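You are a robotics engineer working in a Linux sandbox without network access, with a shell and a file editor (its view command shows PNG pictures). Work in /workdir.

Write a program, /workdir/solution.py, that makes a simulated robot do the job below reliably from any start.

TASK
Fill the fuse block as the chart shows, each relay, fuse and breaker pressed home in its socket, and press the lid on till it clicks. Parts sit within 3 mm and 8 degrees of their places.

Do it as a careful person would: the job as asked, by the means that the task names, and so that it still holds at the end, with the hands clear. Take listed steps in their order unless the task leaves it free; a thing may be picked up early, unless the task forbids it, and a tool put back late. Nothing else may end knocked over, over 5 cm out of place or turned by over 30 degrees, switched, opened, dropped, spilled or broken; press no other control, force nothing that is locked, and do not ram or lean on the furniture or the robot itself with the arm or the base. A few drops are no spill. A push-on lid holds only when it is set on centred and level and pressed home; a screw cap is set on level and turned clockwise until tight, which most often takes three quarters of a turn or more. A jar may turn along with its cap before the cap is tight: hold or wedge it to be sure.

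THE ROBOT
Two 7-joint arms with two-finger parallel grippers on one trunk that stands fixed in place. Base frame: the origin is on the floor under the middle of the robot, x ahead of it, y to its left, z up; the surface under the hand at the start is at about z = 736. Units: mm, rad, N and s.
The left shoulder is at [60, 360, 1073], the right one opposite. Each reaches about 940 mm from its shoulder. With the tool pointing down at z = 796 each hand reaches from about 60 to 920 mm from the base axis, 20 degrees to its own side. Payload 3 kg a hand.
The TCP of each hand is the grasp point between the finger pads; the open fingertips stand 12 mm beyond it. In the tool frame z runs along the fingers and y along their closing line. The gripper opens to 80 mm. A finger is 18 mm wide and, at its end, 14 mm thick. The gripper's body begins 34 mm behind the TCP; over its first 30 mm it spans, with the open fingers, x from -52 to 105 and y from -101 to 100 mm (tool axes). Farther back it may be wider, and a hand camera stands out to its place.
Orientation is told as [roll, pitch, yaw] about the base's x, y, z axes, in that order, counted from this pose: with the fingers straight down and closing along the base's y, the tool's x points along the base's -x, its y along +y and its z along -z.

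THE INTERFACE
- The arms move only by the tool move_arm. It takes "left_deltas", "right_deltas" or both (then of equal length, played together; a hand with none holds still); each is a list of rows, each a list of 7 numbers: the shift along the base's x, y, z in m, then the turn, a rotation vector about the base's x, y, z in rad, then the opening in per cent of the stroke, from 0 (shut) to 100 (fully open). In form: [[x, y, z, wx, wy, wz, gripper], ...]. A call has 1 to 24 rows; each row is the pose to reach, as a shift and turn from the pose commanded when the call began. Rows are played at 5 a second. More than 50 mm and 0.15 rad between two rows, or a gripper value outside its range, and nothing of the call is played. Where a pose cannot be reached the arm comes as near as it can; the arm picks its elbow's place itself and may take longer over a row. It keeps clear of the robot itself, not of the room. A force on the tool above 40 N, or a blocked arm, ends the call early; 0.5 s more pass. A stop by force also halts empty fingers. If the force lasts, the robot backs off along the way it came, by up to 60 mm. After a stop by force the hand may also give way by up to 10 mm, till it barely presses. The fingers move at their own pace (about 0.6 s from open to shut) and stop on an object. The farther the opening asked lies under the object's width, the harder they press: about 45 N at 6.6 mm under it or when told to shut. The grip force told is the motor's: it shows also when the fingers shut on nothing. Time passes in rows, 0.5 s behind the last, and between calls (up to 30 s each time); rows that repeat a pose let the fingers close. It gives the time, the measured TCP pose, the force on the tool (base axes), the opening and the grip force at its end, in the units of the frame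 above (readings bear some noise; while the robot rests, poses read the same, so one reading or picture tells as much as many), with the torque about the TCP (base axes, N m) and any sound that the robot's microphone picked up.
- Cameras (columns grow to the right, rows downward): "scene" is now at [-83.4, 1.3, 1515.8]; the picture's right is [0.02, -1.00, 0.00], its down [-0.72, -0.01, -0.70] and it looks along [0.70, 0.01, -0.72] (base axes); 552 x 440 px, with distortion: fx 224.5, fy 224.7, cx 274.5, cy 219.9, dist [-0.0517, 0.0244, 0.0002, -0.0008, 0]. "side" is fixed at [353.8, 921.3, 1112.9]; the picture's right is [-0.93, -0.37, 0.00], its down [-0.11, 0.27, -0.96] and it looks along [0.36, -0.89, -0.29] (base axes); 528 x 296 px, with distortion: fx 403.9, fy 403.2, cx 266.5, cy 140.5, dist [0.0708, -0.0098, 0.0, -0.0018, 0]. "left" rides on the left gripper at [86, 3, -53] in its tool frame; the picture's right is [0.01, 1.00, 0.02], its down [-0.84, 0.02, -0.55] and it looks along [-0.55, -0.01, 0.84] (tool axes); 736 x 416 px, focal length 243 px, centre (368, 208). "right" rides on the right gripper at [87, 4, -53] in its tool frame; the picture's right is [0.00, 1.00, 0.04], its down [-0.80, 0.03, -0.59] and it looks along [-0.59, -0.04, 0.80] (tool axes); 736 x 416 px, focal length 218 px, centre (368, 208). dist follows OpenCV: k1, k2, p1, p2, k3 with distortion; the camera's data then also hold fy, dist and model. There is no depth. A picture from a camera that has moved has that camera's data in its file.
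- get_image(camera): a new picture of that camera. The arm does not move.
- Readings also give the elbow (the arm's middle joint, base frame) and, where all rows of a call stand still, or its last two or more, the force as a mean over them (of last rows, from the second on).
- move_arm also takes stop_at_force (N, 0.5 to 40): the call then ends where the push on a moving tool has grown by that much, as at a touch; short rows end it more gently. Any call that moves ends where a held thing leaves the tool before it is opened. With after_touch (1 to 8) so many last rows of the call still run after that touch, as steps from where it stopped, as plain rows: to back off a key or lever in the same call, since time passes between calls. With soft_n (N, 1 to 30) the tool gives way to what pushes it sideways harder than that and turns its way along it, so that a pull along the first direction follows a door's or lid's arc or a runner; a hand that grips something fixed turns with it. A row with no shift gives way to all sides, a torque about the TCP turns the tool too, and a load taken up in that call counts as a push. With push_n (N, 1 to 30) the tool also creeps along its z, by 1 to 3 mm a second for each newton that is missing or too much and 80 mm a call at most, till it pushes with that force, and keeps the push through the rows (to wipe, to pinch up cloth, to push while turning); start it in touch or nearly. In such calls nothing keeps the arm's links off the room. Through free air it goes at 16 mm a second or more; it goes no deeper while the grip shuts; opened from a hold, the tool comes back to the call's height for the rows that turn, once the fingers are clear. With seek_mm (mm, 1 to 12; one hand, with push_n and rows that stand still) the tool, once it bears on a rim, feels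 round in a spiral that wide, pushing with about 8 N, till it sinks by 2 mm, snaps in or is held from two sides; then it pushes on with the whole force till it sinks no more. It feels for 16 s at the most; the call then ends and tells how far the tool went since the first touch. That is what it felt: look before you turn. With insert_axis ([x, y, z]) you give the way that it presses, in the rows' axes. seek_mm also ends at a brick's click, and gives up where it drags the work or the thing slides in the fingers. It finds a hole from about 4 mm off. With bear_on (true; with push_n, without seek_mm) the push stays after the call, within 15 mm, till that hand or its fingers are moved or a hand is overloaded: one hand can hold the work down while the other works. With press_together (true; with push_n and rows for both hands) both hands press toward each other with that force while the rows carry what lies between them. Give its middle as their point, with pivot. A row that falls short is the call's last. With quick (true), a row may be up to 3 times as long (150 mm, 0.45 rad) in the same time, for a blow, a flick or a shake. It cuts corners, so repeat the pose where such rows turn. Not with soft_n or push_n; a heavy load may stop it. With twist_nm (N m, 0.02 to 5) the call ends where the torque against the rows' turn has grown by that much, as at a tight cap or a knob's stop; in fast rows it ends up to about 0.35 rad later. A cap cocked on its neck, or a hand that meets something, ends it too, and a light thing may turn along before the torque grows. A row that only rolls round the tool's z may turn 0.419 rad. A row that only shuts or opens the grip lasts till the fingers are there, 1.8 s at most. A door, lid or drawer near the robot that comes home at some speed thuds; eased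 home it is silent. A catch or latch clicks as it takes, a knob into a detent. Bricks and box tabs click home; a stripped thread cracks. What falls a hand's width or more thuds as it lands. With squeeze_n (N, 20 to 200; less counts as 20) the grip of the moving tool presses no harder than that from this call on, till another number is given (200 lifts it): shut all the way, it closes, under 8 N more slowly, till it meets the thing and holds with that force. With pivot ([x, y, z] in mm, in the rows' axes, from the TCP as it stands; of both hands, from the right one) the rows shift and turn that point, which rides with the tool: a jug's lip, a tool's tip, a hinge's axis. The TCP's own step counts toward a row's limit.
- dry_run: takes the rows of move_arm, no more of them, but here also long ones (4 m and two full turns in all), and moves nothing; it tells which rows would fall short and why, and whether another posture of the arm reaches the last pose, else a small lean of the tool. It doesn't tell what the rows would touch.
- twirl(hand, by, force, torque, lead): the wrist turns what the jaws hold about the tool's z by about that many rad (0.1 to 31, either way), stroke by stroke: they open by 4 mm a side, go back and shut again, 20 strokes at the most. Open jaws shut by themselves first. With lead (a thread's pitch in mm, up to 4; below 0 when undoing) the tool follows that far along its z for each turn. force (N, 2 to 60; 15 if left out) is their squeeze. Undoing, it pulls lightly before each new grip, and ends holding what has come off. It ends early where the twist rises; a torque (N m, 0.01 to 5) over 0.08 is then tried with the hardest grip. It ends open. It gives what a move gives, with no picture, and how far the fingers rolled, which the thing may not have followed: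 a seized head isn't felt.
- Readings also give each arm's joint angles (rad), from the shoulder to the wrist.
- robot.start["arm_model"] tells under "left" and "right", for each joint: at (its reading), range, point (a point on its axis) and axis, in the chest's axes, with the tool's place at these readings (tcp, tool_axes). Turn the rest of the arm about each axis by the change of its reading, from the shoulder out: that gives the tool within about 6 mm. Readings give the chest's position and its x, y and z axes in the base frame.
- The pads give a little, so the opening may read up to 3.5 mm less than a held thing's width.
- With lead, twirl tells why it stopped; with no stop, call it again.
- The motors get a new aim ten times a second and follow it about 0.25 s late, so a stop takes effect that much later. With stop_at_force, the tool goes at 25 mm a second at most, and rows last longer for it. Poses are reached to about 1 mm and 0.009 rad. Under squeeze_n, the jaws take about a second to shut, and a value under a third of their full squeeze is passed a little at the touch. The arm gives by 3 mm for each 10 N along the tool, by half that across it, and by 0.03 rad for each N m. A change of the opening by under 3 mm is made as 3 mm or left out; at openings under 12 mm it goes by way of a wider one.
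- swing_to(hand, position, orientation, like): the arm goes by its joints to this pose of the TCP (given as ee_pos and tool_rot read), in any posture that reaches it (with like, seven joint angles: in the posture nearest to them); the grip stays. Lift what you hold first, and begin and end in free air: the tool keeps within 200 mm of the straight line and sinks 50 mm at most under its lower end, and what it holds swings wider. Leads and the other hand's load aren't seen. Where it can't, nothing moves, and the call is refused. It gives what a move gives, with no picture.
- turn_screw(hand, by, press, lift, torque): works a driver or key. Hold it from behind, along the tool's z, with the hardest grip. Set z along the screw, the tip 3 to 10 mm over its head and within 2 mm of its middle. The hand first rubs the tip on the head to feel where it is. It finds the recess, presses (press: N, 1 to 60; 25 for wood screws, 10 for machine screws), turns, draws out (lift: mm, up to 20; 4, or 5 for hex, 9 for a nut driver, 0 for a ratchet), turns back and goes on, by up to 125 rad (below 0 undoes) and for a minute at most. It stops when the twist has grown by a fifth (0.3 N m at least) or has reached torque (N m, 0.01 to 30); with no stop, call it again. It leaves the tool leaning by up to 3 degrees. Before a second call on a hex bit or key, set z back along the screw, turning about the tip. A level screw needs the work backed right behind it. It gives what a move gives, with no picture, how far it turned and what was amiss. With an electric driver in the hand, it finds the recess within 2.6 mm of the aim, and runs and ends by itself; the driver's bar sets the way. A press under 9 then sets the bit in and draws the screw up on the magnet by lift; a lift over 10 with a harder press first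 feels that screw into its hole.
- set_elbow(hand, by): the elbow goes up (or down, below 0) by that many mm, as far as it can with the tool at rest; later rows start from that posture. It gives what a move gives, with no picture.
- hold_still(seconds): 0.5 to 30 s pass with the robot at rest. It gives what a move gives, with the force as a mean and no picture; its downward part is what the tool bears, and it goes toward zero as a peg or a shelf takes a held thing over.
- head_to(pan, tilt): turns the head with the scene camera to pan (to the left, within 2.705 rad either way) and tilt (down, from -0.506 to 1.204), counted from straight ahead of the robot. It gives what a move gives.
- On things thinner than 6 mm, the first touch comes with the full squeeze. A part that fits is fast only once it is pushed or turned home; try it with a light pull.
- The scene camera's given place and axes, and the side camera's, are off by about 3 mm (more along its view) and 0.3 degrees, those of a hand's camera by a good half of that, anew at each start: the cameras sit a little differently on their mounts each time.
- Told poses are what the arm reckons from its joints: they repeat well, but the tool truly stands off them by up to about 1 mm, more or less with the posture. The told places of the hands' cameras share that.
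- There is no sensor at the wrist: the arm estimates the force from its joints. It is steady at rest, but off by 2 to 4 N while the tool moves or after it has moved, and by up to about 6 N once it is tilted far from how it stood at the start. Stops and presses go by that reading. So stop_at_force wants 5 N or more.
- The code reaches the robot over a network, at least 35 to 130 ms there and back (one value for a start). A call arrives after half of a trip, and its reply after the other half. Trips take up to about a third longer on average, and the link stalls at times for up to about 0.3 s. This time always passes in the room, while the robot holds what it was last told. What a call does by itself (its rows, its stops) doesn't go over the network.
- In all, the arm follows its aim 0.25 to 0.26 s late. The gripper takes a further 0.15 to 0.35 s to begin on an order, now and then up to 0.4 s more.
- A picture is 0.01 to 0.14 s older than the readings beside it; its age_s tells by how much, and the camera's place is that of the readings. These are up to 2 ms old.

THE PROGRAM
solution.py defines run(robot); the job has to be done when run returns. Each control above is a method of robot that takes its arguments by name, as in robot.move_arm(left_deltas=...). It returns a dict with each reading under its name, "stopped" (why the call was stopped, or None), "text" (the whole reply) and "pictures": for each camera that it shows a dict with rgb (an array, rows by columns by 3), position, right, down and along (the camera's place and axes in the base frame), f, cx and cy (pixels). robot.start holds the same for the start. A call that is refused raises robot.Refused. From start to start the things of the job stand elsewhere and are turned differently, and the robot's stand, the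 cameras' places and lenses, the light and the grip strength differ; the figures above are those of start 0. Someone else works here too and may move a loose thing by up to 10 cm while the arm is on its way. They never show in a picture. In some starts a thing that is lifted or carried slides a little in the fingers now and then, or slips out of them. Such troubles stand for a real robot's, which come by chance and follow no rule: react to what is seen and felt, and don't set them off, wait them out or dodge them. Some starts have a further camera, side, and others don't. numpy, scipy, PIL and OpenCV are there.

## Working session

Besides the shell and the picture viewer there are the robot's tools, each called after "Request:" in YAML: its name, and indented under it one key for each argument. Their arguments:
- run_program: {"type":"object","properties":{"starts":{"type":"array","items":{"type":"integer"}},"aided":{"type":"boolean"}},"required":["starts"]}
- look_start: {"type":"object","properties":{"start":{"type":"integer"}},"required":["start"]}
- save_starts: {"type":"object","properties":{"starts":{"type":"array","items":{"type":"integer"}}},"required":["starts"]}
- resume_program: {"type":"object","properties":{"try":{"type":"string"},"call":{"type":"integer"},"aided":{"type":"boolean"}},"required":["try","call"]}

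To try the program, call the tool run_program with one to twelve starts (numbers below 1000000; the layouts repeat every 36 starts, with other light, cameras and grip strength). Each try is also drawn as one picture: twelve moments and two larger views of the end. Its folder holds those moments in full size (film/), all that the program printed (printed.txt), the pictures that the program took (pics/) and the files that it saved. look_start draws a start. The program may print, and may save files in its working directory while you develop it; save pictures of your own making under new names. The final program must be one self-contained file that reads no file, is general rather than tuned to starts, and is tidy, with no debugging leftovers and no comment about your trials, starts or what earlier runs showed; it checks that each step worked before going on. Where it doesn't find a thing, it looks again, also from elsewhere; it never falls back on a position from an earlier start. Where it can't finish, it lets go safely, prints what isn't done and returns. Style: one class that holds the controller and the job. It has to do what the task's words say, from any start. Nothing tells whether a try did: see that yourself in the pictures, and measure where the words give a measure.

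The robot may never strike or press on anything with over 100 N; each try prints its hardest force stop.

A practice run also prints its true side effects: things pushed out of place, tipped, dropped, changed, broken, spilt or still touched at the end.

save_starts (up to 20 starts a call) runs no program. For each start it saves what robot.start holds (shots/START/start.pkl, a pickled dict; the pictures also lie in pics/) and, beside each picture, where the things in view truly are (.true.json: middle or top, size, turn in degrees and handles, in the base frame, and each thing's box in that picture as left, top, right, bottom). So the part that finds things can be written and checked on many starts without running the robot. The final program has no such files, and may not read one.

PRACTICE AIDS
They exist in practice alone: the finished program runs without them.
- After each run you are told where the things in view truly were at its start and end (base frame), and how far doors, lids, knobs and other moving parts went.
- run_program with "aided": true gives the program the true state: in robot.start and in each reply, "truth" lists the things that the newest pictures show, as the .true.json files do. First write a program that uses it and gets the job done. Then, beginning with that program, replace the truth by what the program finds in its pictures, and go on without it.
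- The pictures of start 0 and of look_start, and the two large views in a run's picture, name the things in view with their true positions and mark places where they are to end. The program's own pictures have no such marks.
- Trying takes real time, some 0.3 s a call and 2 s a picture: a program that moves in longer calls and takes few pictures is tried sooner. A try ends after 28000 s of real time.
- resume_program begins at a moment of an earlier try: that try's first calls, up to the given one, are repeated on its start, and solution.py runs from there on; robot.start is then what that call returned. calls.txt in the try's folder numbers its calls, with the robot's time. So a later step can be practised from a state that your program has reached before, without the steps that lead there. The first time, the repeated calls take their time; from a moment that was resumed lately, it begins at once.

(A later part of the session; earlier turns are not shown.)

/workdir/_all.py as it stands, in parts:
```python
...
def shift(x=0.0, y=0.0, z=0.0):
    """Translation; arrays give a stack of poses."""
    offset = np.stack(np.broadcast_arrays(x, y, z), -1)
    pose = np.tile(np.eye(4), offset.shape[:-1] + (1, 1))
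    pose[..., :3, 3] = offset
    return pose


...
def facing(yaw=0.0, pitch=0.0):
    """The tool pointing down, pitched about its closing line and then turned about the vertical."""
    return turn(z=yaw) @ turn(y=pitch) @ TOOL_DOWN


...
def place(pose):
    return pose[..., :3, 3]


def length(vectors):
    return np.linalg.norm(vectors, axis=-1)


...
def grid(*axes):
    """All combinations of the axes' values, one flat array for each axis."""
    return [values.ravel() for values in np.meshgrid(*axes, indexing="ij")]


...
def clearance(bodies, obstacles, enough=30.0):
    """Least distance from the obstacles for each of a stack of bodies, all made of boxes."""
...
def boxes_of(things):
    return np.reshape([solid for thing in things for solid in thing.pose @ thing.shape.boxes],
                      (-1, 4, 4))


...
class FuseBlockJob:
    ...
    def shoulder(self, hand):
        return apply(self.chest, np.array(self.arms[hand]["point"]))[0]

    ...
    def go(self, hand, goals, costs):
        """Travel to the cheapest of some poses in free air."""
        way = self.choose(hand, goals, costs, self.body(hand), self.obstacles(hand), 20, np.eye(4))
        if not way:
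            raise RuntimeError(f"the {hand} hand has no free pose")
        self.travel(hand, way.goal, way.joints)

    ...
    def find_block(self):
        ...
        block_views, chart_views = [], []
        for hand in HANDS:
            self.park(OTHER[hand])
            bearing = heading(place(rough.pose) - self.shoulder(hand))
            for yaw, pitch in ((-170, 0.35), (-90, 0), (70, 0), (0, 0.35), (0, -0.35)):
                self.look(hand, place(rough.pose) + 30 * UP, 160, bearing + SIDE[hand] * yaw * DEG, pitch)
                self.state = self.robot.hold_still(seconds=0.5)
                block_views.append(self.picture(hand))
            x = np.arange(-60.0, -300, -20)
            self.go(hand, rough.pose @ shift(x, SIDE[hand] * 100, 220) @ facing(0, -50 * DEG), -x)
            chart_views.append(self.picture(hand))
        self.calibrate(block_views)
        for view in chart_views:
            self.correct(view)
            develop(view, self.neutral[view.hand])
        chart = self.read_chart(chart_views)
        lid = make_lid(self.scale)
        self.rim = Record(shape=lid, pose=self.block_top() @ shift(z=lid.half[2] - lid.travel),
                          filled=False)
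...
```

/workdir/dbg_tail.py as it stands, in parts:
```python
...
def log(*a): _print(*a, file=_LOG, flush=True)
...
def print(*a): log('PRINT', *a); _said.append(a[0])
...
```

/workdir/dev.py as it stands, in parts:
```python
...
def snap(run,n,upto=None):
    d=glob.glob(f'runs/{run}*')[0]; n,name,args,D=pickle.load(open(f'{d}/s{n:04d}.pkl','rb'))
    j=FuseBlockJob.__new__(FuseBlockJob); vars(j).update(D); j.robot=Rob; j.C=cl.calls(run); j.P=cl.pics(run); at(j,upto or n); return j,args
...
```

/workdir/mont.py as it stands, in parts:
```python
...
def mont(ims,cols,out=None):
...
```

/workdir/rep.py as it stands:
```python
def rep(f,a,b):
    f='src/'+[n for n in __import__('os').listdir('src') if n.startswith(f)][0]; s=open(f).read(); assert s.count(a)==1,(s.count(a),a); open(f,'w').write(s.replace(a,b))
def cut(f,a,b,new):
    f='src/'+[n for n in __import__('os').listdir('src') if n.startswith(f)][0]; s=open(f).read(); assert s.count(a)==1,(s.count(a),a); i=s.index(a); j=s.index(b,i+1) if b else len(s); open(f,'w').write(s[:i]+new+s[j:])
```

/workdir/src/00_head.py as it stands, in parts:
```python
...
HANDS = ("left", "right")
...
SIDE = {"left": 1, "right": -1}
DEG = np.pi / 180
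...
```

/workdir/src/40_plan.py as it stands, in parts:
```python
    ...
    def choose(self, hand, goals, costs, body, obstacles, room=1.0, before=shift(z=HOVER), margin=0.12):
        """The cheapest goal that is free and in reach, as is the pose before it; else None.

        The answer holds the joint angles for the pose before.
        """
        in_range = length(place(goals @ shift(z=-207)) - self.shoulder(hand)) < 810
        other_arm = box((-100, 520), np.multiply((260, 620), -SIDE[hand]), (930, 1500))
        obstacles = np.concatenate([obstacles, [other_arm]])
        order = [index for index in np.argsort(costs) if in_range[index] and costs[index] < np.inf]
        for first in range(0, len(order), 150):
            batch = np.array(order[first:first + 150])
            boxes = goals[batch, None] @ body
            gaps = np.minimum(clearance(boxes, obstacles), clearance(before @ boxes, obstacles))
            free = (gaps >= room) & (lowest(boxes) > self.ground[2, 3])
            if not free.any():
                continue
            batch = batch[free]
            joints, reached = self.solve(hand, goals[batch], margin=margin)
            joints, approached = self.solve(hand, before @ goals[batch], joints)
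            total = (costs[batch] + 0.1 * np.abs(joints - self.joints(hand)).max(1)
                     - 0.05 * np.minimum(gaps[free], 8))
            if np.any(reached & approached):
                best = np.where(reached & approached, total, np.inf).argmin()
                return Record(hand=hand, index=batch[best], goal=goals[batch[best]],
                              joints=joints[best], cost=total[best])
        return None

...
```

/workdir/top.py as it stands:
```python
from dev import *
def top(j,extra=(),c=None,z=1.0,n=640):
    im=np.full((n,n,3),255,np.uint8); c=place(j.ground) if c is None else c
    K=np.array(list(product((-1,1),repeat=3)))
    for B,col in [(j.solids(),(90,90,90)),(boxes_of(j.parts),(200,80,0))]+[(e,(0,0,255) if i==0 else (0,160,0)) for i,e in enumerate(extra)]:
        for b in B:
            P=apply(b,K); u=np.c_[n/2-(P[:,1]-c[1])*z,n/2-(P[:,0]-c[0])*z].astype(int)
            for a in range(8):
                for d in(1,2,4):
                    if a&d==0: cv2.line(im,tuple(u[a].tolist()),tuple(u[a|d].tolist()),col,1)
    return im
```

```bash
cd /workdir && python - <<'EOF'
from rep import *
cut('40',"        in_range = length(","        order = [index","""        wrists = place(goals @ shift(z=-207))
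        in_range = length(wrists - self.shoulder(hand)) < 810
        in_range &= (wrists[:, 0] > 590) | (SIDE[hand] * wrists[:, 1] > -200)  # the parked arm
""")
cut('70',"            x = np.arange(-60.0","            chart_views.append","""            x, y, z = grid(np.arange(-60, -300, -30), (100, 0, -100), (220, 170))
            self.go(hand, rough.pose @ shift(x, SIDE[hand] * y, z) @ facing(0, -50 * DEG), -x - y - z)
""")
EOF
grep -h -B2 "left the tool" runs/019_start[57]/log.txt | cut -c1-130 | grep -v "^--" | grep -v " take \| advance " | head -14
python - <<'EOF'
from top import *
import re
ims=[]
for s in (7,8,33,34):
    L=open(f'runs/019_start{s}/log.txt').read(); n=int(re.search(r'#(\d+)  advance RAISED the [a-z ]* cannot be',L).group(1)); m=max(a for a in map(int,re.findall(r'#(\d+) attempt\n',L)) if a<n)
    j,_=snap(f'019_start{s}',m); p=min(j.parts,key=j.urgency); c=place(p.pose); print(s,m,p.shape.name,c,[length((c-j.shoulder(h))[:2]).round() for h in HANDS],clearance(boxes_of([p])[None],j.fixtures[5:6],300))
    ims+=[top(j,c=c,z=.8,n=380),cv2.resize(cv2.imread(j.P[n]),(380,215))]
mont(ims[::2]+ims[1::2],4,'v/a.png')
EOF
```

```text
   491 #289   hand_over RAISED there is no room to pass a part on
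   492 #290   lay_down right <large relay [760.7  27.1 783. ] ax[0.0, 0.0, 1.0] hue 26/0.12>
      #291 swing_to {'stopped': 'stopped (right hand): the held thing left the tool', 'stopped (right hand)': 'the held thing left
   503 #296   pick <large relay [808.6 215.1 744.8] ax[-0.91, 0.41, 0.0] hue 16/0.06 score=0.71> <left [808.6 215.1 745. ] z[0.0, 
      #301 move_arm {'stopped': 'stopped in row 5 (left hand): the held thing left the tool'}
   526 #311   lay_down left <large relay [760.7  27.1 783. ] ax[0.0, 0.0, 1.0] hue 26/0.12>
      #312 swing_to {'stopped': 'stopped (left hand): the held thing left the tool', 'heard': 'thud', 'stopped (left hand)': 'the 
   971 #619   pick <fuse [ 484.7 -250.9  735.3] ax[1.0, 0.0, 0.0] hue 129/0.52 score=0.83> <right [ 477.2 -250.9  746.4] z[0.17, 0
      #624 move_arm {'stopped': 'stopped in row 6 (right hand): the held thing left the tool'}
  1006 #645   pick <large relay [813.8 244.8 744.8] ax[0.54, 0.84, 0.0] hue 24/0.05 score=0.64> <left [813.8 244.8 745. ] z[0.0, -
      #650 move_arm {'stopped': 'stopped in row 6 (left hand): the held thing left the tool'}
  1021 #566   pick <fuse [ 788.2 -113.5  740.6] ax[-0.23, -0.97, 0.0] hue 134/0.57 score=0.84> <right [ 788.2 -113.5  749.8] z[0.0
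      #571 move_arm {'stopped': 'stopped in row 4 (right hand): the held thing left the tool'}
7 439 fuse [868.63  19.92 740.59] [np.float64(878.0), np.float64(894.0)] [37.44]
8 260 breaker [890.42  89.93 739.88] [np.float64(873.0), np.float64(944.0)] [38.38]
33 69 large relay [ 776.53 -149.6   763.72] [np.float64(879.0), np.float64(747.0)] [128.03]
34 278 breaker [892.14 -62.16 754.91] [np.float64(933.0), np.float64(884.0)] [30.25]
```

View /workdir/v/a.png

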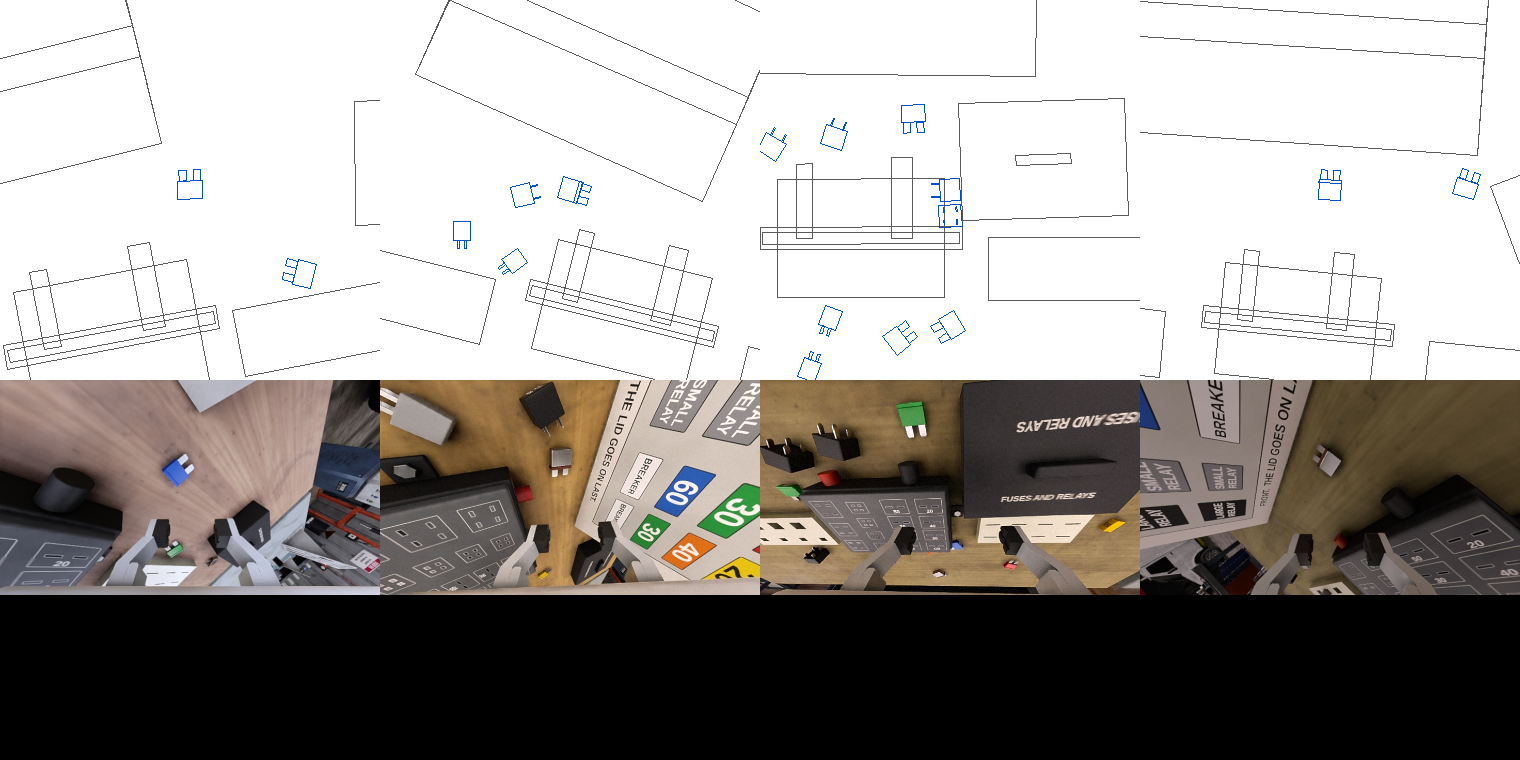

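```bash
cd /workdir && wc -l src/*.py && cat src/00_head.py src/10_geom.py src/12_things.py
```

```text
   28 src/00_head.py
  114 src/10_geom.py
  106 src/12_things.py
  231 src/20_vision.py
   23 src/25_class.py
  148 src/30_motion.py
  183 src/40_plan.py
  226 src/50_look.py
  184 src/60_act.py
  111 src/70_job.py
 1354 total
"""Fill a fuse block as its chart shows, then press the lid on.

The loose parts lie on their sides. One hand picks a part up by its edges and offers it to the
other, which takes it from the top and presses it into its socket until it snaps. Lengths are in
mm and angles in rad; a pose is a 4 x 4 matrix in the base frame.
"""
from itertools import product
from types import SimpleNamespace as Record

import cv2
import numpy as np
from scipy import ndimage
from scipy.optimize import least_squares
from scipy.spatial.transform import Rotation

HANDS = ("left", "right")
OTHER = {"left": "right", "right": "left"}
SIDE = {"left": 1, "right": -1}
DEG = np.pi / 180
UP = np.array([0.0, 0.0, 1.0])
TOOL_DOWN = np.diag([-1.0, 1.0, -1.0, 1.0])
STROKE = 80.0
FINGERTIP = 12.0
HOVER = 100.0
ROUGH_TABLE_HEIGHT = 738.0
TOUCH, LIGHT_PUSH, HARD_PUSH = 6.0, 18.0, 30.0
# Where to feel for a socket, across and along the closing line: things slide only across it.
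SEARCH = [(0, 0), (2, 0), (-2, 0), (0, 2), (0, -2), (4, 0), (-4, 0), (6, 0), (-6, 0)]


def shift(x=0.0, y=0.0, z=0.0):
    """Translation; arrays give a stack of poses."""
    offset = np.stack(np.broadcast_arrays(x, y, z), -1)
    pose = np.tile(np.eye(4), offset.shape[:-1] + (1, 1))
    pose[..., :3, 3] = offset
    return pose


def turn(x=0.0, y=0.0, z=0.0):
    """Rotation by a rotation vector; arrays give a stack of poses."""
    vector = np.stack(np.broadcast_arrays(x, y, z), -1)
    pose = np.tile(np.eye(4), vector.shape[:-1] + (1, 1))
    matrices = Rotation.from_rotvec(vector.reshape(-1, 3)).as_matrix()
    pose[..., :3, :3] = matrices.reshape(vector.shape + (3,))
    return pose


def facing(yaw=0.0, pitch=0.0):
    """The tool pointing down, pitched about its closing line and then turned about the vertical."""
    return turn(z=yaw) @ turn(y=pitch) @ TOOL_DOWN


def inverse(pose):
    return np.linalg.inv(pose)


def apply(pose, points):
    """Points (n, 3) of a pose's own frame, in the outer frame."""
    return points @ np.swapaxes(pose[..., :3, :3], -1, -2) + pose[..., None, :3, 3]


def place(pose):
    return pose[..., :3, 3]


def length(vectors):
    return np.linalg.norm(vectors, axis=-1)


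def unit(vectors):
    return vectors / (length(vectors)[..., None] + 1e-12)


def rotation_between(start, goal):
    relative = goal[..., :3, :3] @ np.swapaxes(start[..., :3, :3], -1, -2)
    return Rotation.from_matrix(relative).as_rotvec()


def heading(vector):
    return np.arctan2(vector[..., 1], vector[..., 0])


def grid(*axes):
    """All combinations of the axes' values, one flat array for each axis."""
    return [values.ravel() for values in np.meshgrid(*axes, indexing="ij")]


def stretch(scale):
    return np.diag([scale, scale, scale, 1.0])


def box(x, y, z):
    """The map of the cube from -1 to 1 onto a box. A side is a range, or half a centred size."""
    sides = np.array([side if np.ndim(side) else (-side, side) for side in (x, y, z)])
    return shift(*sides.mean(1)) @ np.diag([*np.ptp(sides, axis=1) / 2, 1])


def lowest(boxes):
    """Height of the lowest corner among some boxes."""
    return (boxes[..., 2, 3] - np.abs(boxes[..., 2, :3]).sum(-1)).min(-1)


def gap(first, second):
    """Distance between pairs of boxes along their best separating axis; below zero in overlap."""
    edges = np.concatenate([first[:, :3, :3], second[:, :3, :3]], 2)
    rows = np.swapaxes(edges, 1, 2)
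    crossed = np.cross(rows[:, :3, None], rows[:, None, 3:]).reshape(-1, 9, 3)
    axes = unit(np.concatenate([rows, crossed + 1e-6], 1))
    apart = np.abs(axes @ (place(first) - place(second))[..., None])[..., 0]
    return (apart - np.abs(axes @ edges).sum(2)).max(1)


def clearance(bodies, obstacles, enough=30.0):
    """Least distance from the obstacles for each of a stack of bodies, all made of boxes."""
    reach = np.abs(bodies[..., None, :3, :3]).sum(-1) + np.abs(obstacles[:, :3, :3]).sum(-1)
    gaps = (np.abs(place(bodies)[..., None, :] - place(obstacles)) - reach).max(-1)
    near = np.nonzero(gaps < enough)
    gaps[near] = gap(bodies[near[:-1]], obstacles[near[-1]])
    return gaps.min((-1, -2), initial=enough)


def hidden(eyes, points, boxes):
    """Whether any of the boxes stands in the line of sight from an eye to a point."""
    blocked = np.zeros(np.broadcast_shapes(eyes.shape, points.shape)[:-1], bool)
    for to_cube in inverse(boxes):
        start = apply(to_cube, eyes)
        way = apply(to_cube, points) - start + 1e-9
        enter = ((-np.sign(way) - start) / way).max(-1)
        leave = ((np.sign(way) - start) / way).min(-1)
        blocked |= np.maximum(enter, 0) < np.minimum(leave, 1)
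    return blocked


def project(view, points):
    """Pixel coordinates of points; what lies behind the camera lands far outside."""
    local = (points - place(view.camera)) @ view.camera[:3, :3]
    return view.centre + view.focal * local[..., :2] / np.maximum(local[..., 2:], 1e-3)


def sample(image, pixels, interpolation=cv2.INTER_LINEAR):
    """Values of an image at a two-dimensional array of pixel coordinates."""
    return cv2.remap(image, pixels.astype(np.float32), None, interpolation)


# What the job's things look like at nominal size; their true size is measured from the block.
BLACK, GREY, COLOURED = range(3)
WORK_AREA = box(375, 600, (-1, 0))
BLOCK_HEIGHT = 42.0
BLOCK_BOXES = np.array([  # housing, ears, bolt heads and the two cable glands
    box(73, 103, (0, BLOCK_HEIGHT)), box(14, 126, (0, 5)), box(7, 122, (0, 10)),
    box((0, 92), (60, 80), (0, 26)), box((0, 100), (-64, -38), (0, 29))])
HOLDER_BOXES = {"left": box(43, 94, (0, 18)), "right": box(39, 94, (0, 18))}
LID_BOXES = np.array([box(72.5, 102.5, 21.2), box(6.6, 34, (21.2, 34.5))])
LID_OVERLAP = 8.6
BREAKER_PLATE = box(5.25, 14.8, (-13.15, -9))
CHART_HEIGHT = 252.0
CHART_ZOOM = 1.555
SOCKETS = [("large relay", x, 74.0) for x in (44.0, 0.0, -44.0)] + [
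    (style, x, y) for style, y in (("small relay", 26.0), ("fuse", -28.0), ("fuse", -76.0))
    for x in (46.5, 15.5, -15.5, -46.5)]
# Half sizes of a socket's printed outline, of its cell on the chart and of the frame round a slot.
STYLES = {
    "large relay": Record(outline=(16, 16), cell=(25, 25), frame=(1.6, 3.5), slot=(8.0, 7.75)),
    "small relay": Record(outline=(10, 13), cell=(17.5, 22), frame=(1.6, 2.35), slot=(4.05, 4.45)),
    "fuse": Record(outline=(13, 17.9), cell=(13.5, 30), frame=(1.45, 4.9), slot=(0.0, 8.35)),
}
# Socket style, paint, size of the body and size of a pin.
PARTS = {
    "large relay": ("large relay", BLACK, (27.6, 27.6, 24.8), (1.0, 5.8, 10.3)),
    "small relay": ("small relay", GREY, (14.6, 22.5, 24.8), (1.0, 3.3, 9.8)),
    "breaker": ("fuse", GREY, (9.6, 28.2, 26.3), (1.0, 8.5, 12.7)),
    "fuse": ("fuse", COLOURED, (7.5, 29.0, 21.5), (1.0, 8.4, 12.7)),
}


def make_shape(boxes, paint, spacing, **details):
    """A body with further boxes on it, and sample points along their edges and inside them."""
    edges, inner = [], []
    for index, solid in enumerate(boxes):
        half = np.diag(solid)[:3]
        for axis, first, second in product(range(3), (-1, 1), (-1, 1)):
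            along, one, two = np.roll(np.eye(3), -axis, 0) * [[1], [first], [second]]
            count = round(2 * half[axis] / spacing + 0.2)
            edges += [(place(solid) + half * (one + two + along * ((2 * step + 1) / count - 1)),
                       along * 2 * half[axis] / count, one, two, index) for step in range(count)]
        spread = [(0, 0, -0.5), (0, 0, 0.2)] if index else list(product((-0.6, 0.6), repeat=3))
        inner += list(apply(solid, np.array(spread)))
    points, steps, one, two, index = map(np.array, zip(*edges))
    return Record(boxes=np.array(boxes), half=np.diag(boxes[0])[:3], paint=paint, steps=steps,
                  points=np.vstack([points, inner]), faces=(one, two),
                  on_body=np.r_[index == 0, np.arange(len(inner)) < 8], **details)


def make_part(name, scale):
    """A part upright round the middle of its body.

    From above it is gripped at the yaw that leaves the fingers room between its neighbours.
    """
    style, paint, body, pin = PARTS[name]
    slots = sorted(set(product(*[(-offset, offset) for offset in STYLES[style].slot])))
    boxes = [box(*np.divide(body, 2))] + [
        shift(x, y, -(body[2] + pin[2]) / 2) @ box(*np.divide(pin, 2)) for x, y in slots]
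    boxes = stretch(scale) @ (boxes + [BREAKER_PLATE] * (name == "breaker"))
    return make_shape(boxes, paint, 6, name=name, handle=boxes[0], travel=scale * pin[2],
                      grip_yaw=np.pi / 2 * (style == "fuse"))


def make_lid(scale):
    boxes = stretch(scale) @ LID_BOXES
    return make_shape(boxes, BLACK, 22, name="lid", handle=boxes[1], travel=scale * LID_OVERLAP,
                      grip_yaw=np.pi / 2)


def make_chart(scale):
    cells = [shift(CHART_ZOOM * x, CHART_ZOOM * y) @ box(*STYLES[style].cell, (0.1, 0.3))
             for style, x, y in SOCKETS]
    return make_shape(stretch(scale) @ [box(141, 196, (-2, 0)), *cells], None, 40, scale=scale)


def top_grips(shape, pitches):
    """Tool poses in a thing's frame from which it can be pressed home, the best first."""
    top, height = shape.handle[2, 3] + shape.handle[2, 2], 2 * shape.handle[2, 2]
    pitch, depth, flip = grid(pitches, (min(14, height - 1.5), 9), (0, np.pi))
    tips = FINGERTIP * np.cos(pitch) + 9 * np.abs(np.sin(pitch))
    return shift(z=top - depth + tips) @ facing(shape.grip_yaw + flip, pitch)


def side_grips(shape):
    """Tool poses in a part's frame that leave its top free for the other hand."""
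    pitch, yaw = grid(np.array([-100, -110, -120]) * DEG, np.arange(4) * np.pi / 2)
    return shift(z=0.5 + 4 * np.abs(np.sin(yaw)) - shape.half[2]) @ facing(shape.grip_yaw + yaw, pitch)


def carrying_grips(shape):
    """All tool poses in a thing's frame from which it can be moved."""
    if shape.name == "lid":
        return top_grips(shape, np.arange(-30, 41, 10) * DEG)
    z, pitch, yaw = grid((0, 7, -7), np.arange(-180, 180, 10) * DEG, np.arange(4) * np.pi / 2)
    return shift(z=z) @ facing(yaw, pitch)


def grip_width(shape, grips):
    return 2 * np.abs(grips[..., :3, 1]) @ np.diag(shape.handle)[:3]


def boxes_of(things):
    return np.reshape([solid for thing in things for solid in thing.pose @ thing.shape.boxes],
                      (-1, 4, 4))
```

```bash
cd /workdir && cat src/25_class.py src/30_motion.py src/40_plan.py
```

```text
class FuseBlockJob:
    """The robot's controller and the job. A step that goes wrong raises a RuntimeError."""

    def __init__(self, robot):
        self.robot = robot
        self.state = robot.start
        self.arms = robot.start["arm_model"]
        self.chest = shift(*robot.start["chest position"])
        self.chest[:3, :3] = np.transpose(robot.start["chest axes"])
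        self.asked_opening = dict.fromkeys(HANDS, STROKE)
        self.held = dict.fromkeys(HANDS)
        self.arm_offset = {hand: np.zeros(3) for hand in HANDS}
        self.mount_error = {hand: np.eye(4) for hand in HANDS}
        self.neutral = {}
        self.first_views = [self.make_view(hand, robot.start["pictures"][hand]) for hand in HANDS]
        self.mount = {view.hand: inverse(self.pose(view.hand)) @ view.camera
                      for view in self.first_views}
        self.ground, self.scale = shift(z=ROUGH_TABLE_HEIGHT), 1.0
        self.fixtures = np.empty((0, 4, 4))
        self.surfaces, self.sockets, self.parts, self.lids, self.setbacks = [], [], [], [], []
        self.chance = np.random.default_rng(0)

    # ------------------------------------------------------------------ kinematics

    def pose(self, hand):
        """The tool's measured pose, corrected for the offset between the arms."""
        attitude = np.eye(4)
        attitude[:3, :3] = Rotation.from_euler("xyz", self.state[hand + "_tool_rot"]).as_matrix()
        return shift(*(self.state[hand + "_ee_pos"] + self.arm_offset[hand])) @ attitude @ TOOL_DOWN

    def joints(self, hand):
        return np.array(self.state[hand + "_joint angles"])

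    def opening(self, hand):
        return self.state[hand + "_opening"]

    def shoulder(self, hand):
        return apply(self.chest, np.array(self.arms[hand]["point"]))[0]

    def forward(self, hand, joints):
        """Tool poses, joint axes and joint points for a stack of joint angles."""
        arm = self.arms[hand]
        frame = np.tile(self.chest, (len(joints), 1, 1))
        axes, points = [], []
        for axis, point, angle in zip(arm["axis"], np.array(arm["point"]), (joints - arm["at"]).T):
            axes.append(frame[:, :3, :3] @ axis)
            points.append(frame[:, :3, :3] @ point + place(frame))
            step = turn(*np.outer(axis, angle))
            step[:, :3, 3] = point - step[:, :3, :3] @ point
            frame = frame @ step
        tool = shift(*arm["tcp"])
        tool[:3, :3] = np.transpose(arm["tool_axes"])
        return frame @ tool, np.stack(axes, 1), np.stack(points, 1)

    def solve(self, hand, goals, seeds=None, margin=0.12):
        """Elbow-up joint angles for a stack of poses, and which of them are reached."""
        low, high = np.transpose(self.arms[hand]["range"]) + [[margin], [-margin]]
        low[3] = 0.55 + margin
        low[2], high[2] = -0.9, 0.9
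        if seeds is None:
            bearing = heading(place(goals) - self.shoulder(hand))
            yaw = np.arctan2(-goals[:, 0, 1] - goals[:, 1, 0], goals[:, 1, 1] - goals[:, 0, 0])
            gap = (low[6] + high[6]) / 2 - np.pi
            joints = np.tile([0.0, 0.3, 0.0, 1.9, 0.0, 0.9, 0.0], (len(goals), 1))
            joints[:, 0] = -SIDE[hand] * bearing
            joints[:, 6] = (SIDE[hand] * (yaw - bearing) - gap) % (2 * np.pi) + gap
        else:
            joints = np.broadcast_to(seeds, (len(goals), 7))
        for step in range(30):
            poses, axes, points = self.forward(hand, joints)
            error = np.hstack([(place(goals) - place(poses)) / 300, rotation_between(poses, goals)])
            reached = np.abs(error).max(1) < 1e-3
            settling = seeds is None and step < 12
            if reached.all() and not settling:
                break
            levers = np.cross(axes, place(poses)[:, None] - points) / 300
            columns = np.concatenate([levers, axes], 2)
            pull = joints * [0, 0, -0.4 * settling, 0, 0, 0, 0]
            free = np.ones(joints.shape, bool)
            for _ in range(2):
                active = columns * free[..., None]
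                jacobian = np.swapaxes(active, 1, 2)
                rest = error[..., None] - jacobian @ pull[..., None]
                weights = np.linalg.solve(jacobian @ active + 3e-4 * np.eye(6), rest)
                change = pull + (active @ weights)[..., 0]
                free = ~((joints >= high) & (change > 0) | (joints <= low) & (change < 0))
            change /= np.maximum(1, np.abs(change).max(1, keepdims=True) / 0.4)
            joints = np.clip(joints + change, low, high)
        return joints, reached

    # ------------------------------------------------------------------ motion

    def move(self, hand, goal=None, opening=None, step=45.0, rest=0, **options):
        """Go straight to a pose, so many mm a row. Returns whether nothing stopped the move."""
        if opening is not None:
            self.asked_opening[hand] = float(np.clip(opening, 0, STROKE))
        while True:
            start = self.pose(hand)
            end = start if goal is None else goal
            way, twist = place(end) - place(start), rotation_between(start, end)
            count = int(max(length(way) / step, length(twist) / 0.14)) + 1
            shares = [*np.arange(1, count + 1) / count, *[1.0] * rest]
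            percent = 100 * self.asked_opening[hand] / STROKE
            rows = [np.r_[way * share / 1000, twist * share, percent].tolist() for share in shares]
            self.state = self.robot.move_arm(**{hand + "_deltas": rows[:24]}, **options)
            if self.state["stopped"] or any("out of reach" in key for key in self.state):
                return False
            if count <= 24:
                return True

    def swing(self, hand, goal, joints):
        """Go by the joints to a pose in the given posture."""
        angles = Rotation.from_matrix((goal @ TOOL_DOWN)[:3, :3]).as_euler("xyz")
        try:
            self.state = self.robot.swing_to(
                hand=hand, position=(place(goal) - self.arm_offset[hand]).tolist(),
                orientation=angles.tolist(), like=joints.tolist())
        except self.robot.Refused:
            return False
        return not self.state["stopped"]

    def travel(self, hand, goal, joints):
        """Swing to a pose: directly if that way is free, else drawn in and high over the table."""
        start = self.joints(hand)
        path = self.forward(hand, np.linspace(start, joints, 40))[0]
        boxes = path[:, None] @ self.body(hand)
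        room = np.minimum(clearance(boxes, self.obstacles(hand)), lowest(boxes) - self.ground[2, 3])
        if room.min() >= min(12, room[0] - 2, room[-1] - 2) and self.swing(hand, goal, joints):
            return
        for end in (self.joints(hand), joints):
            self.check_grip(hand)
            drawn_in = np.array([end[0], 0, 0, 2.3, 0, 0.84, end[6]])
            self.swing(hand, self.forward(hand, drawn_in[None])[0][0], drawn_in)
        self.check_grip(hand)
        arrived = self.swing(hand, goal, joints)
        self.check_grip(hand)
        if not arrived:
            raise RuntimeError(f"the {hand} hand did not get through")

    def go(self, hand, goals, costs):
        """Travel to the cheapest of some poses in free air."""
        way = self.choose(hand, goals, costs, self.body(hand), self.obstacles(hand), 20, np.eye(4))
        if not way:
            raise RuntimeError(f"the {hand} hand has no free pose")
        self.travel(hand, way.goal, way.joints)

    def park(self, hand):
        goal = shift(380, SIDE[hand] * 430, 980) @ TOOL_DOWN
        if length(place(self.pose(hand)) - place(goal)) > 10:
            self.travel(hand, goal, self.solve(hand, goal[None])[0][0])

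    def nearest_hands(self, point):
        return sorted(HANDS, key=lambda hand: length(self.shoulder(hand) - point))

    def rise(self, hand, height=HOVER):
        self.move(hand, shift(z=height) @ self.pose(hand))

    def check_grip(self, hand):
        """Raise if what the hand held has left its fingers, and note where to look for it."""
        held = self.held[hand]
        if held and self.opening(hand) < held.width - 5:
            self.held[hand] = None
            self.leave(held.shape, shift(*place(self.pose(hand))[:2], self.ground[2, 3] + 15))
            raise RuntimeError(f"the {held.shape.name} slipped out of the {hand} hand")

    def leave(self, shape, pose):
        """Note a thing that has not been looked at since it was handled."""
        things = self.lids if shape.name == "lid" else self.parts
        things.append(Record(shape=shape, pose=pose, score=None))

    # ------------------------------------------------------------------ planning

    def gripper(self, hand, opening):
        """Boxes round the fingers, the palm, the camera and the wrist, in the tool's frame."""
        x, y, z = place(self.mount[hand])
        fingers = [box(9, side * (opening / 2 + np.array(across)), along) for side in (-1, 1)
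                   for across, along in (((0, 14.5), FINGERTIP), ((0, 25), (-36, -12)))]
        return np.array(fingers + [
            box(22, 104, (-50, -34)), box(33, 104, (-100, -50)), box((-54, 0), 17, (-90, -48)),
            box((0, x + 27), (y - 27, y + 27), (-105, z + 3)), box(50, 50, (-280, -100))])

    def body(self, hand):
        """Boxes round a hand and what it holds, in the tool's frame."""
        held = boxes_of(filter(None, [self.held[hand]]))
        return np.concatenate([self.gripper(hand, self.opening(hand)), held])

    def solids(self):
        """Boxes round all that stands on the table, except the loose parts."""
        seated = [socket for socket in self.sockets if socket.filled]
        return np.concatenate([self.fixtures, boxes_of(seated + self.lids)])

    def clutter(self):
        return np.concatenate([self.solids(), boxes_of(self.parts)])

    def obstacles(self, hand):
        return np.concatenate([self.clutter(), self.pose(OTHER[hand]) @ self.body(OTHER[hand])])

    def choose(self, hand, goals, costs, body, obstacles, room=1.0, before=shift(z=HOVER), margin=0.12):
        """The cheapest goal that is free and in reach, as is the pose before it; else None.

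        The answer holds the joint angles for the pose before.
        """
        wrists = place(goals @ shift(z=-207))
        in_range = length(wrists - self.shoulder(hand)) < 810
        in_range &= (wrists[:, 0] > 590) | (SIDE[hand] * wrists[:, 1] > -200)  # the parked arm
        order = [index for index in np.argsort(costs) if in_range[index] and costs[index] < np.inf]
        for first in range(0, len(order), 150):
            batch = np.array(order[first:first + 150])
            boxes = goals[batch, None] @ body
            gaps = np.minimum(clearance(boxes, obstacles), clearance(before @ boxes, obstacles))
            free = (gaps >= room) & (lowest(boxes) > self.ground[2, 3])
            if not free.any():
                continue
            batch = batch[free]
            joints, reached = self.solve(hand, goals[batch], margin=margin)
            joints, approached = self.solve(hand, before @ goals[batch], joints)
            total = (costs[batch] + 0.1 * np.abs(joints - self.joints(hand)).max(1)
                     - 0.05 * np.minimum(gaps[free], 8))
            if np.any(reached & approached):
                best = np.where(reached & approached, total, np.inf).argmin()
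                return Record(hand=hand, index=batch[best], goal=goals[batch[best]],
                              joints=joints[best], cost=total[best])
        return None

    def plan_seating(self, hand, socket, grip):
        """How a hand with the given grip reaches a socket, either way round."""
        goals = socket.pose @ turn(z=[0, np.pi]) @ grip
        body = self.gripper(hand, grip_width(socket.shape, grip))
        return self.choose(hand, goals, np.zeros(2), body, self.solids(), -1, margin=0.3)

    def seating_grips(self, socket):
        """For each hand, the grips with which it can fill a socket; leaning ones only at need."""
        tiers = [0], [10, -10], [20, -20]
        for pitches in [sum(tiers, [])] if socket.shape.name == "lid" else tiers:
            grips = top_grips(socket.shape, np.multiply(pitches, DEG))
            usable = {hand: grips[[bool(self.plan_seating(hand, socket, grip)) for grip in grips]]
                      for hand in HANDS}
            if any(map(len, usable.values())):
                break
        return usable

    def plan_grip(self, hand, thing, grips):
        """The best way for a hand to take a thing with one of the given grips."""
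        goals = thing.pose @ grips
        steep = -goals[:, 2, 2] > np.cos(53 * DEG)
        widths = grip_width(thing.shape, grips).round(1)
        floor = lowest(boxes_of([thing])[:1]) + 1.2
        for play, width in product((13, 6), np.unique(widths[steep])):
            body = self.gripper(hand, width + play)
            options = goals[steep & (widths == width)]
            steepness = np.minimum(-options[:, 2, 2], 1)
            back = np.maximum(0, floor - lowest(options[:, None] @ body[:4])) / steepness
            costs = np.arccos(steepness) + np.linspace(0, 0.5, len(options))
            costs[back > 14] = np.inf
            way = self.choose(hand, options @ shift(z=-back), self.varied(costs, thing), body,
                              self.clutter())
            if way:
                way.width, way.play = width, play
                return way
        return None

    def plan_pick(self, thing, socket):
        """A way to take a thing: to seat it at once, to pass it on, or else to move it."""
        hands = self.nearest_hands(place(thing.pose))
        choices = [("seat", hand, socket.grips[hand]) for hand in hands]
        choices += [("pass", hand, side_grips(thing.shape)) for hand in hands
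                    if thing.shape.name != "lid" and len(socket.grips[OTHER[hand]])]
        choices += [("move", hand, carrying_grips(thing.shape)) for hand in hands]
        for purpose, hand, grips in choices:
            way = self.plan_grip(hand, thing, grips)
            if way:
                way.purpose = purpose
                return way
        return None

    def plan_laying(self, hand, socket):
        """A way to put a held thing down, a part on its side, where it can be taken better."""
        held = self.held[hand]
        if held.shape.name == "lid":
            attitudes, awkward, middle = ATTITUDES[:1], np.zeros(1), 300 * SIDE[hand]
        else:
            tilt, roll = grid(np.arange(0, 181, 15) * DEG, np.arange(4) * np.pi / 2)
            attitudes, awkward, middle = turn(y=tilt) @ turn(z=roll), 10 * np.abs(np.cos(tilt)), 0
        tools = attitudes @ inverse(held.pose)
        body = np.concatenate([self.gripper(hand, held.width + 16), boxes_of([held])])
        bottoms = lowest(tools[:, None] @ body)
        awkward += lowest(attitudes[:, None] @ held.shape.boxes) - bottoms
        tool = (shift(z=self.ground[2, 3] + 1 - bottoms) @ tools)[awkward.argmin()]

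        x, y, yaw = grid(np.arange(360, 700, 25), middle + np.arange(-250, 251, 25),
                         np.arange(12) * 30 * DEG)
        spots = shift(x, y, self.ground[2, 3])
        depth, side, _ = place(inverse(self.ground) @ spots).T
        room = clearance(spots[:, None] @ box(1, 1, (0, 20)), self.clutter(), 150)
        costs = 0.002 * np.abs(y - middle) + 0.006 * np.abs(depth + 220) - 0.015 * room
        costs += 0.3 * self.chance.random(len(costs)) - 0.4 * np.cos(2 * yaw)
        costs[beyond(depth, side, (340, 590)) > -held.shape.half.max()] = np.inf
        ways = []
        for _ in range(20):
            way = self.choose(hand, shift(x, y) @ turn(z=yaw) @ tool, costs, body, self.clutter(), 6)
            if not way:
                break
            ways.append(way)
            after = self.plan_pick(Record(shape=held.shape, pose=way.goal @ held.pose), socket)
            if after and after.purpose != "move":
                return way
            costs += 0.3 * (yaw == yaw[way.index])
            costs += 0.3 * (length(place(spots) - place(spots[way.index])) < 40)
        return next(iter(ways), None)

    def plan_slide(self, thing, socket):
        """A way to slide a thing nearer or into the open, with the shut fingertips on its top."""
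        hands = self.nearest_hands(place(thing.pose))
        shoulder = self.shoulder(hands[0])
        own, clutter = boxes_of([thing]), self.clutter()
        compass = np.arange(24) * 15 * DEG + heading(self.ground[:, 0])
        bearings, spans = grid(compass, (25, 50, 80, 110, 150))
        slides = turn(z=bearings) @ shift(spans) @ turn(z=-bearings)
        tracks = np.linspace(np.eye(4), slides, 12, axis=1)
        gaps = clearance(tracks[:, :, None] @ own, self.solids(), 60)
        ends = [Record(shape=thing.shape, pose=slide @ thing.pose) for slide in slides]
        costs = (0.004 * spans - 0.02 * gaps[:, -1] + [self.setbacks_at(end) for end in ends]
                 + 0.02 * np.maximum(0, length((place(slides @ thing.pose) - shoulder)[:, :2]) - 770)
                 + 0.4 * np.maximum(0, np.minimum(gaps[:, 0], 1) - gaps.min(1))
                 - 0.06 * clearance(tracks[:, 3:, None] @ own, boxes_of(self.parts), 10).min(1))
        for index in np.argsort(costs)[:40]:
            costs[index] -= 2 * bool(self.plan_pick(ends[index], socket))

        yaw, pitch = grid(compass, np.arange(-20, 51, 10) * DEG)
        top = 1 / np.abs(inverse(own[0])[:3, 2]).max()
        spot = place(thing.pose) + top * UP
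        if thing.shape.name == "lid":
            sides = place(thing.pose @ shift([40, -40, 0, 0], [0, 0, 65, -65], top))
            spot = sides[length(sides - shoulder).argmin()]
        starts = shift(*spot) @ facing(yaw, pitch) @ shift(7 * np.sign(pitch), 0, -FINGERTIP)
        for index, hand in product(np.argsort(self.varied(costs, thing))[:40], hands):
            body = self.gripper(hand, 0)
            swept = tracks[index, ::-2, None, None] @ starts[:, None] @ body
            leans = np.where(clearance(swept, clutter).min(0) > 1, np.abs(pitch), np.inf)
            leans[~self.solve(hand, slides[index] @ starts)[1]] = np.inf
            way = self.choose(hand, starts, self.varied(leans, thing), body, clutter)
            if way and self.solve(hand, tracks[index] @ way.goal, way.joints, 0.06)[1].all():
                way.purpose, way.slide = "slide", slides[index]
                return way
        return None

    def varied(self, costs, thing):
        """Costs that differ from the last time if something has gone wrong at a thing's place."""
        return costs + 0.25 * self.setbacks_at(thing) * self.chance.random(len(costs))

    def setbacks_at(self, thing):
        return sum(length(spot - place(thing.pose)) < 30 for spot in self.setbacks)
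```

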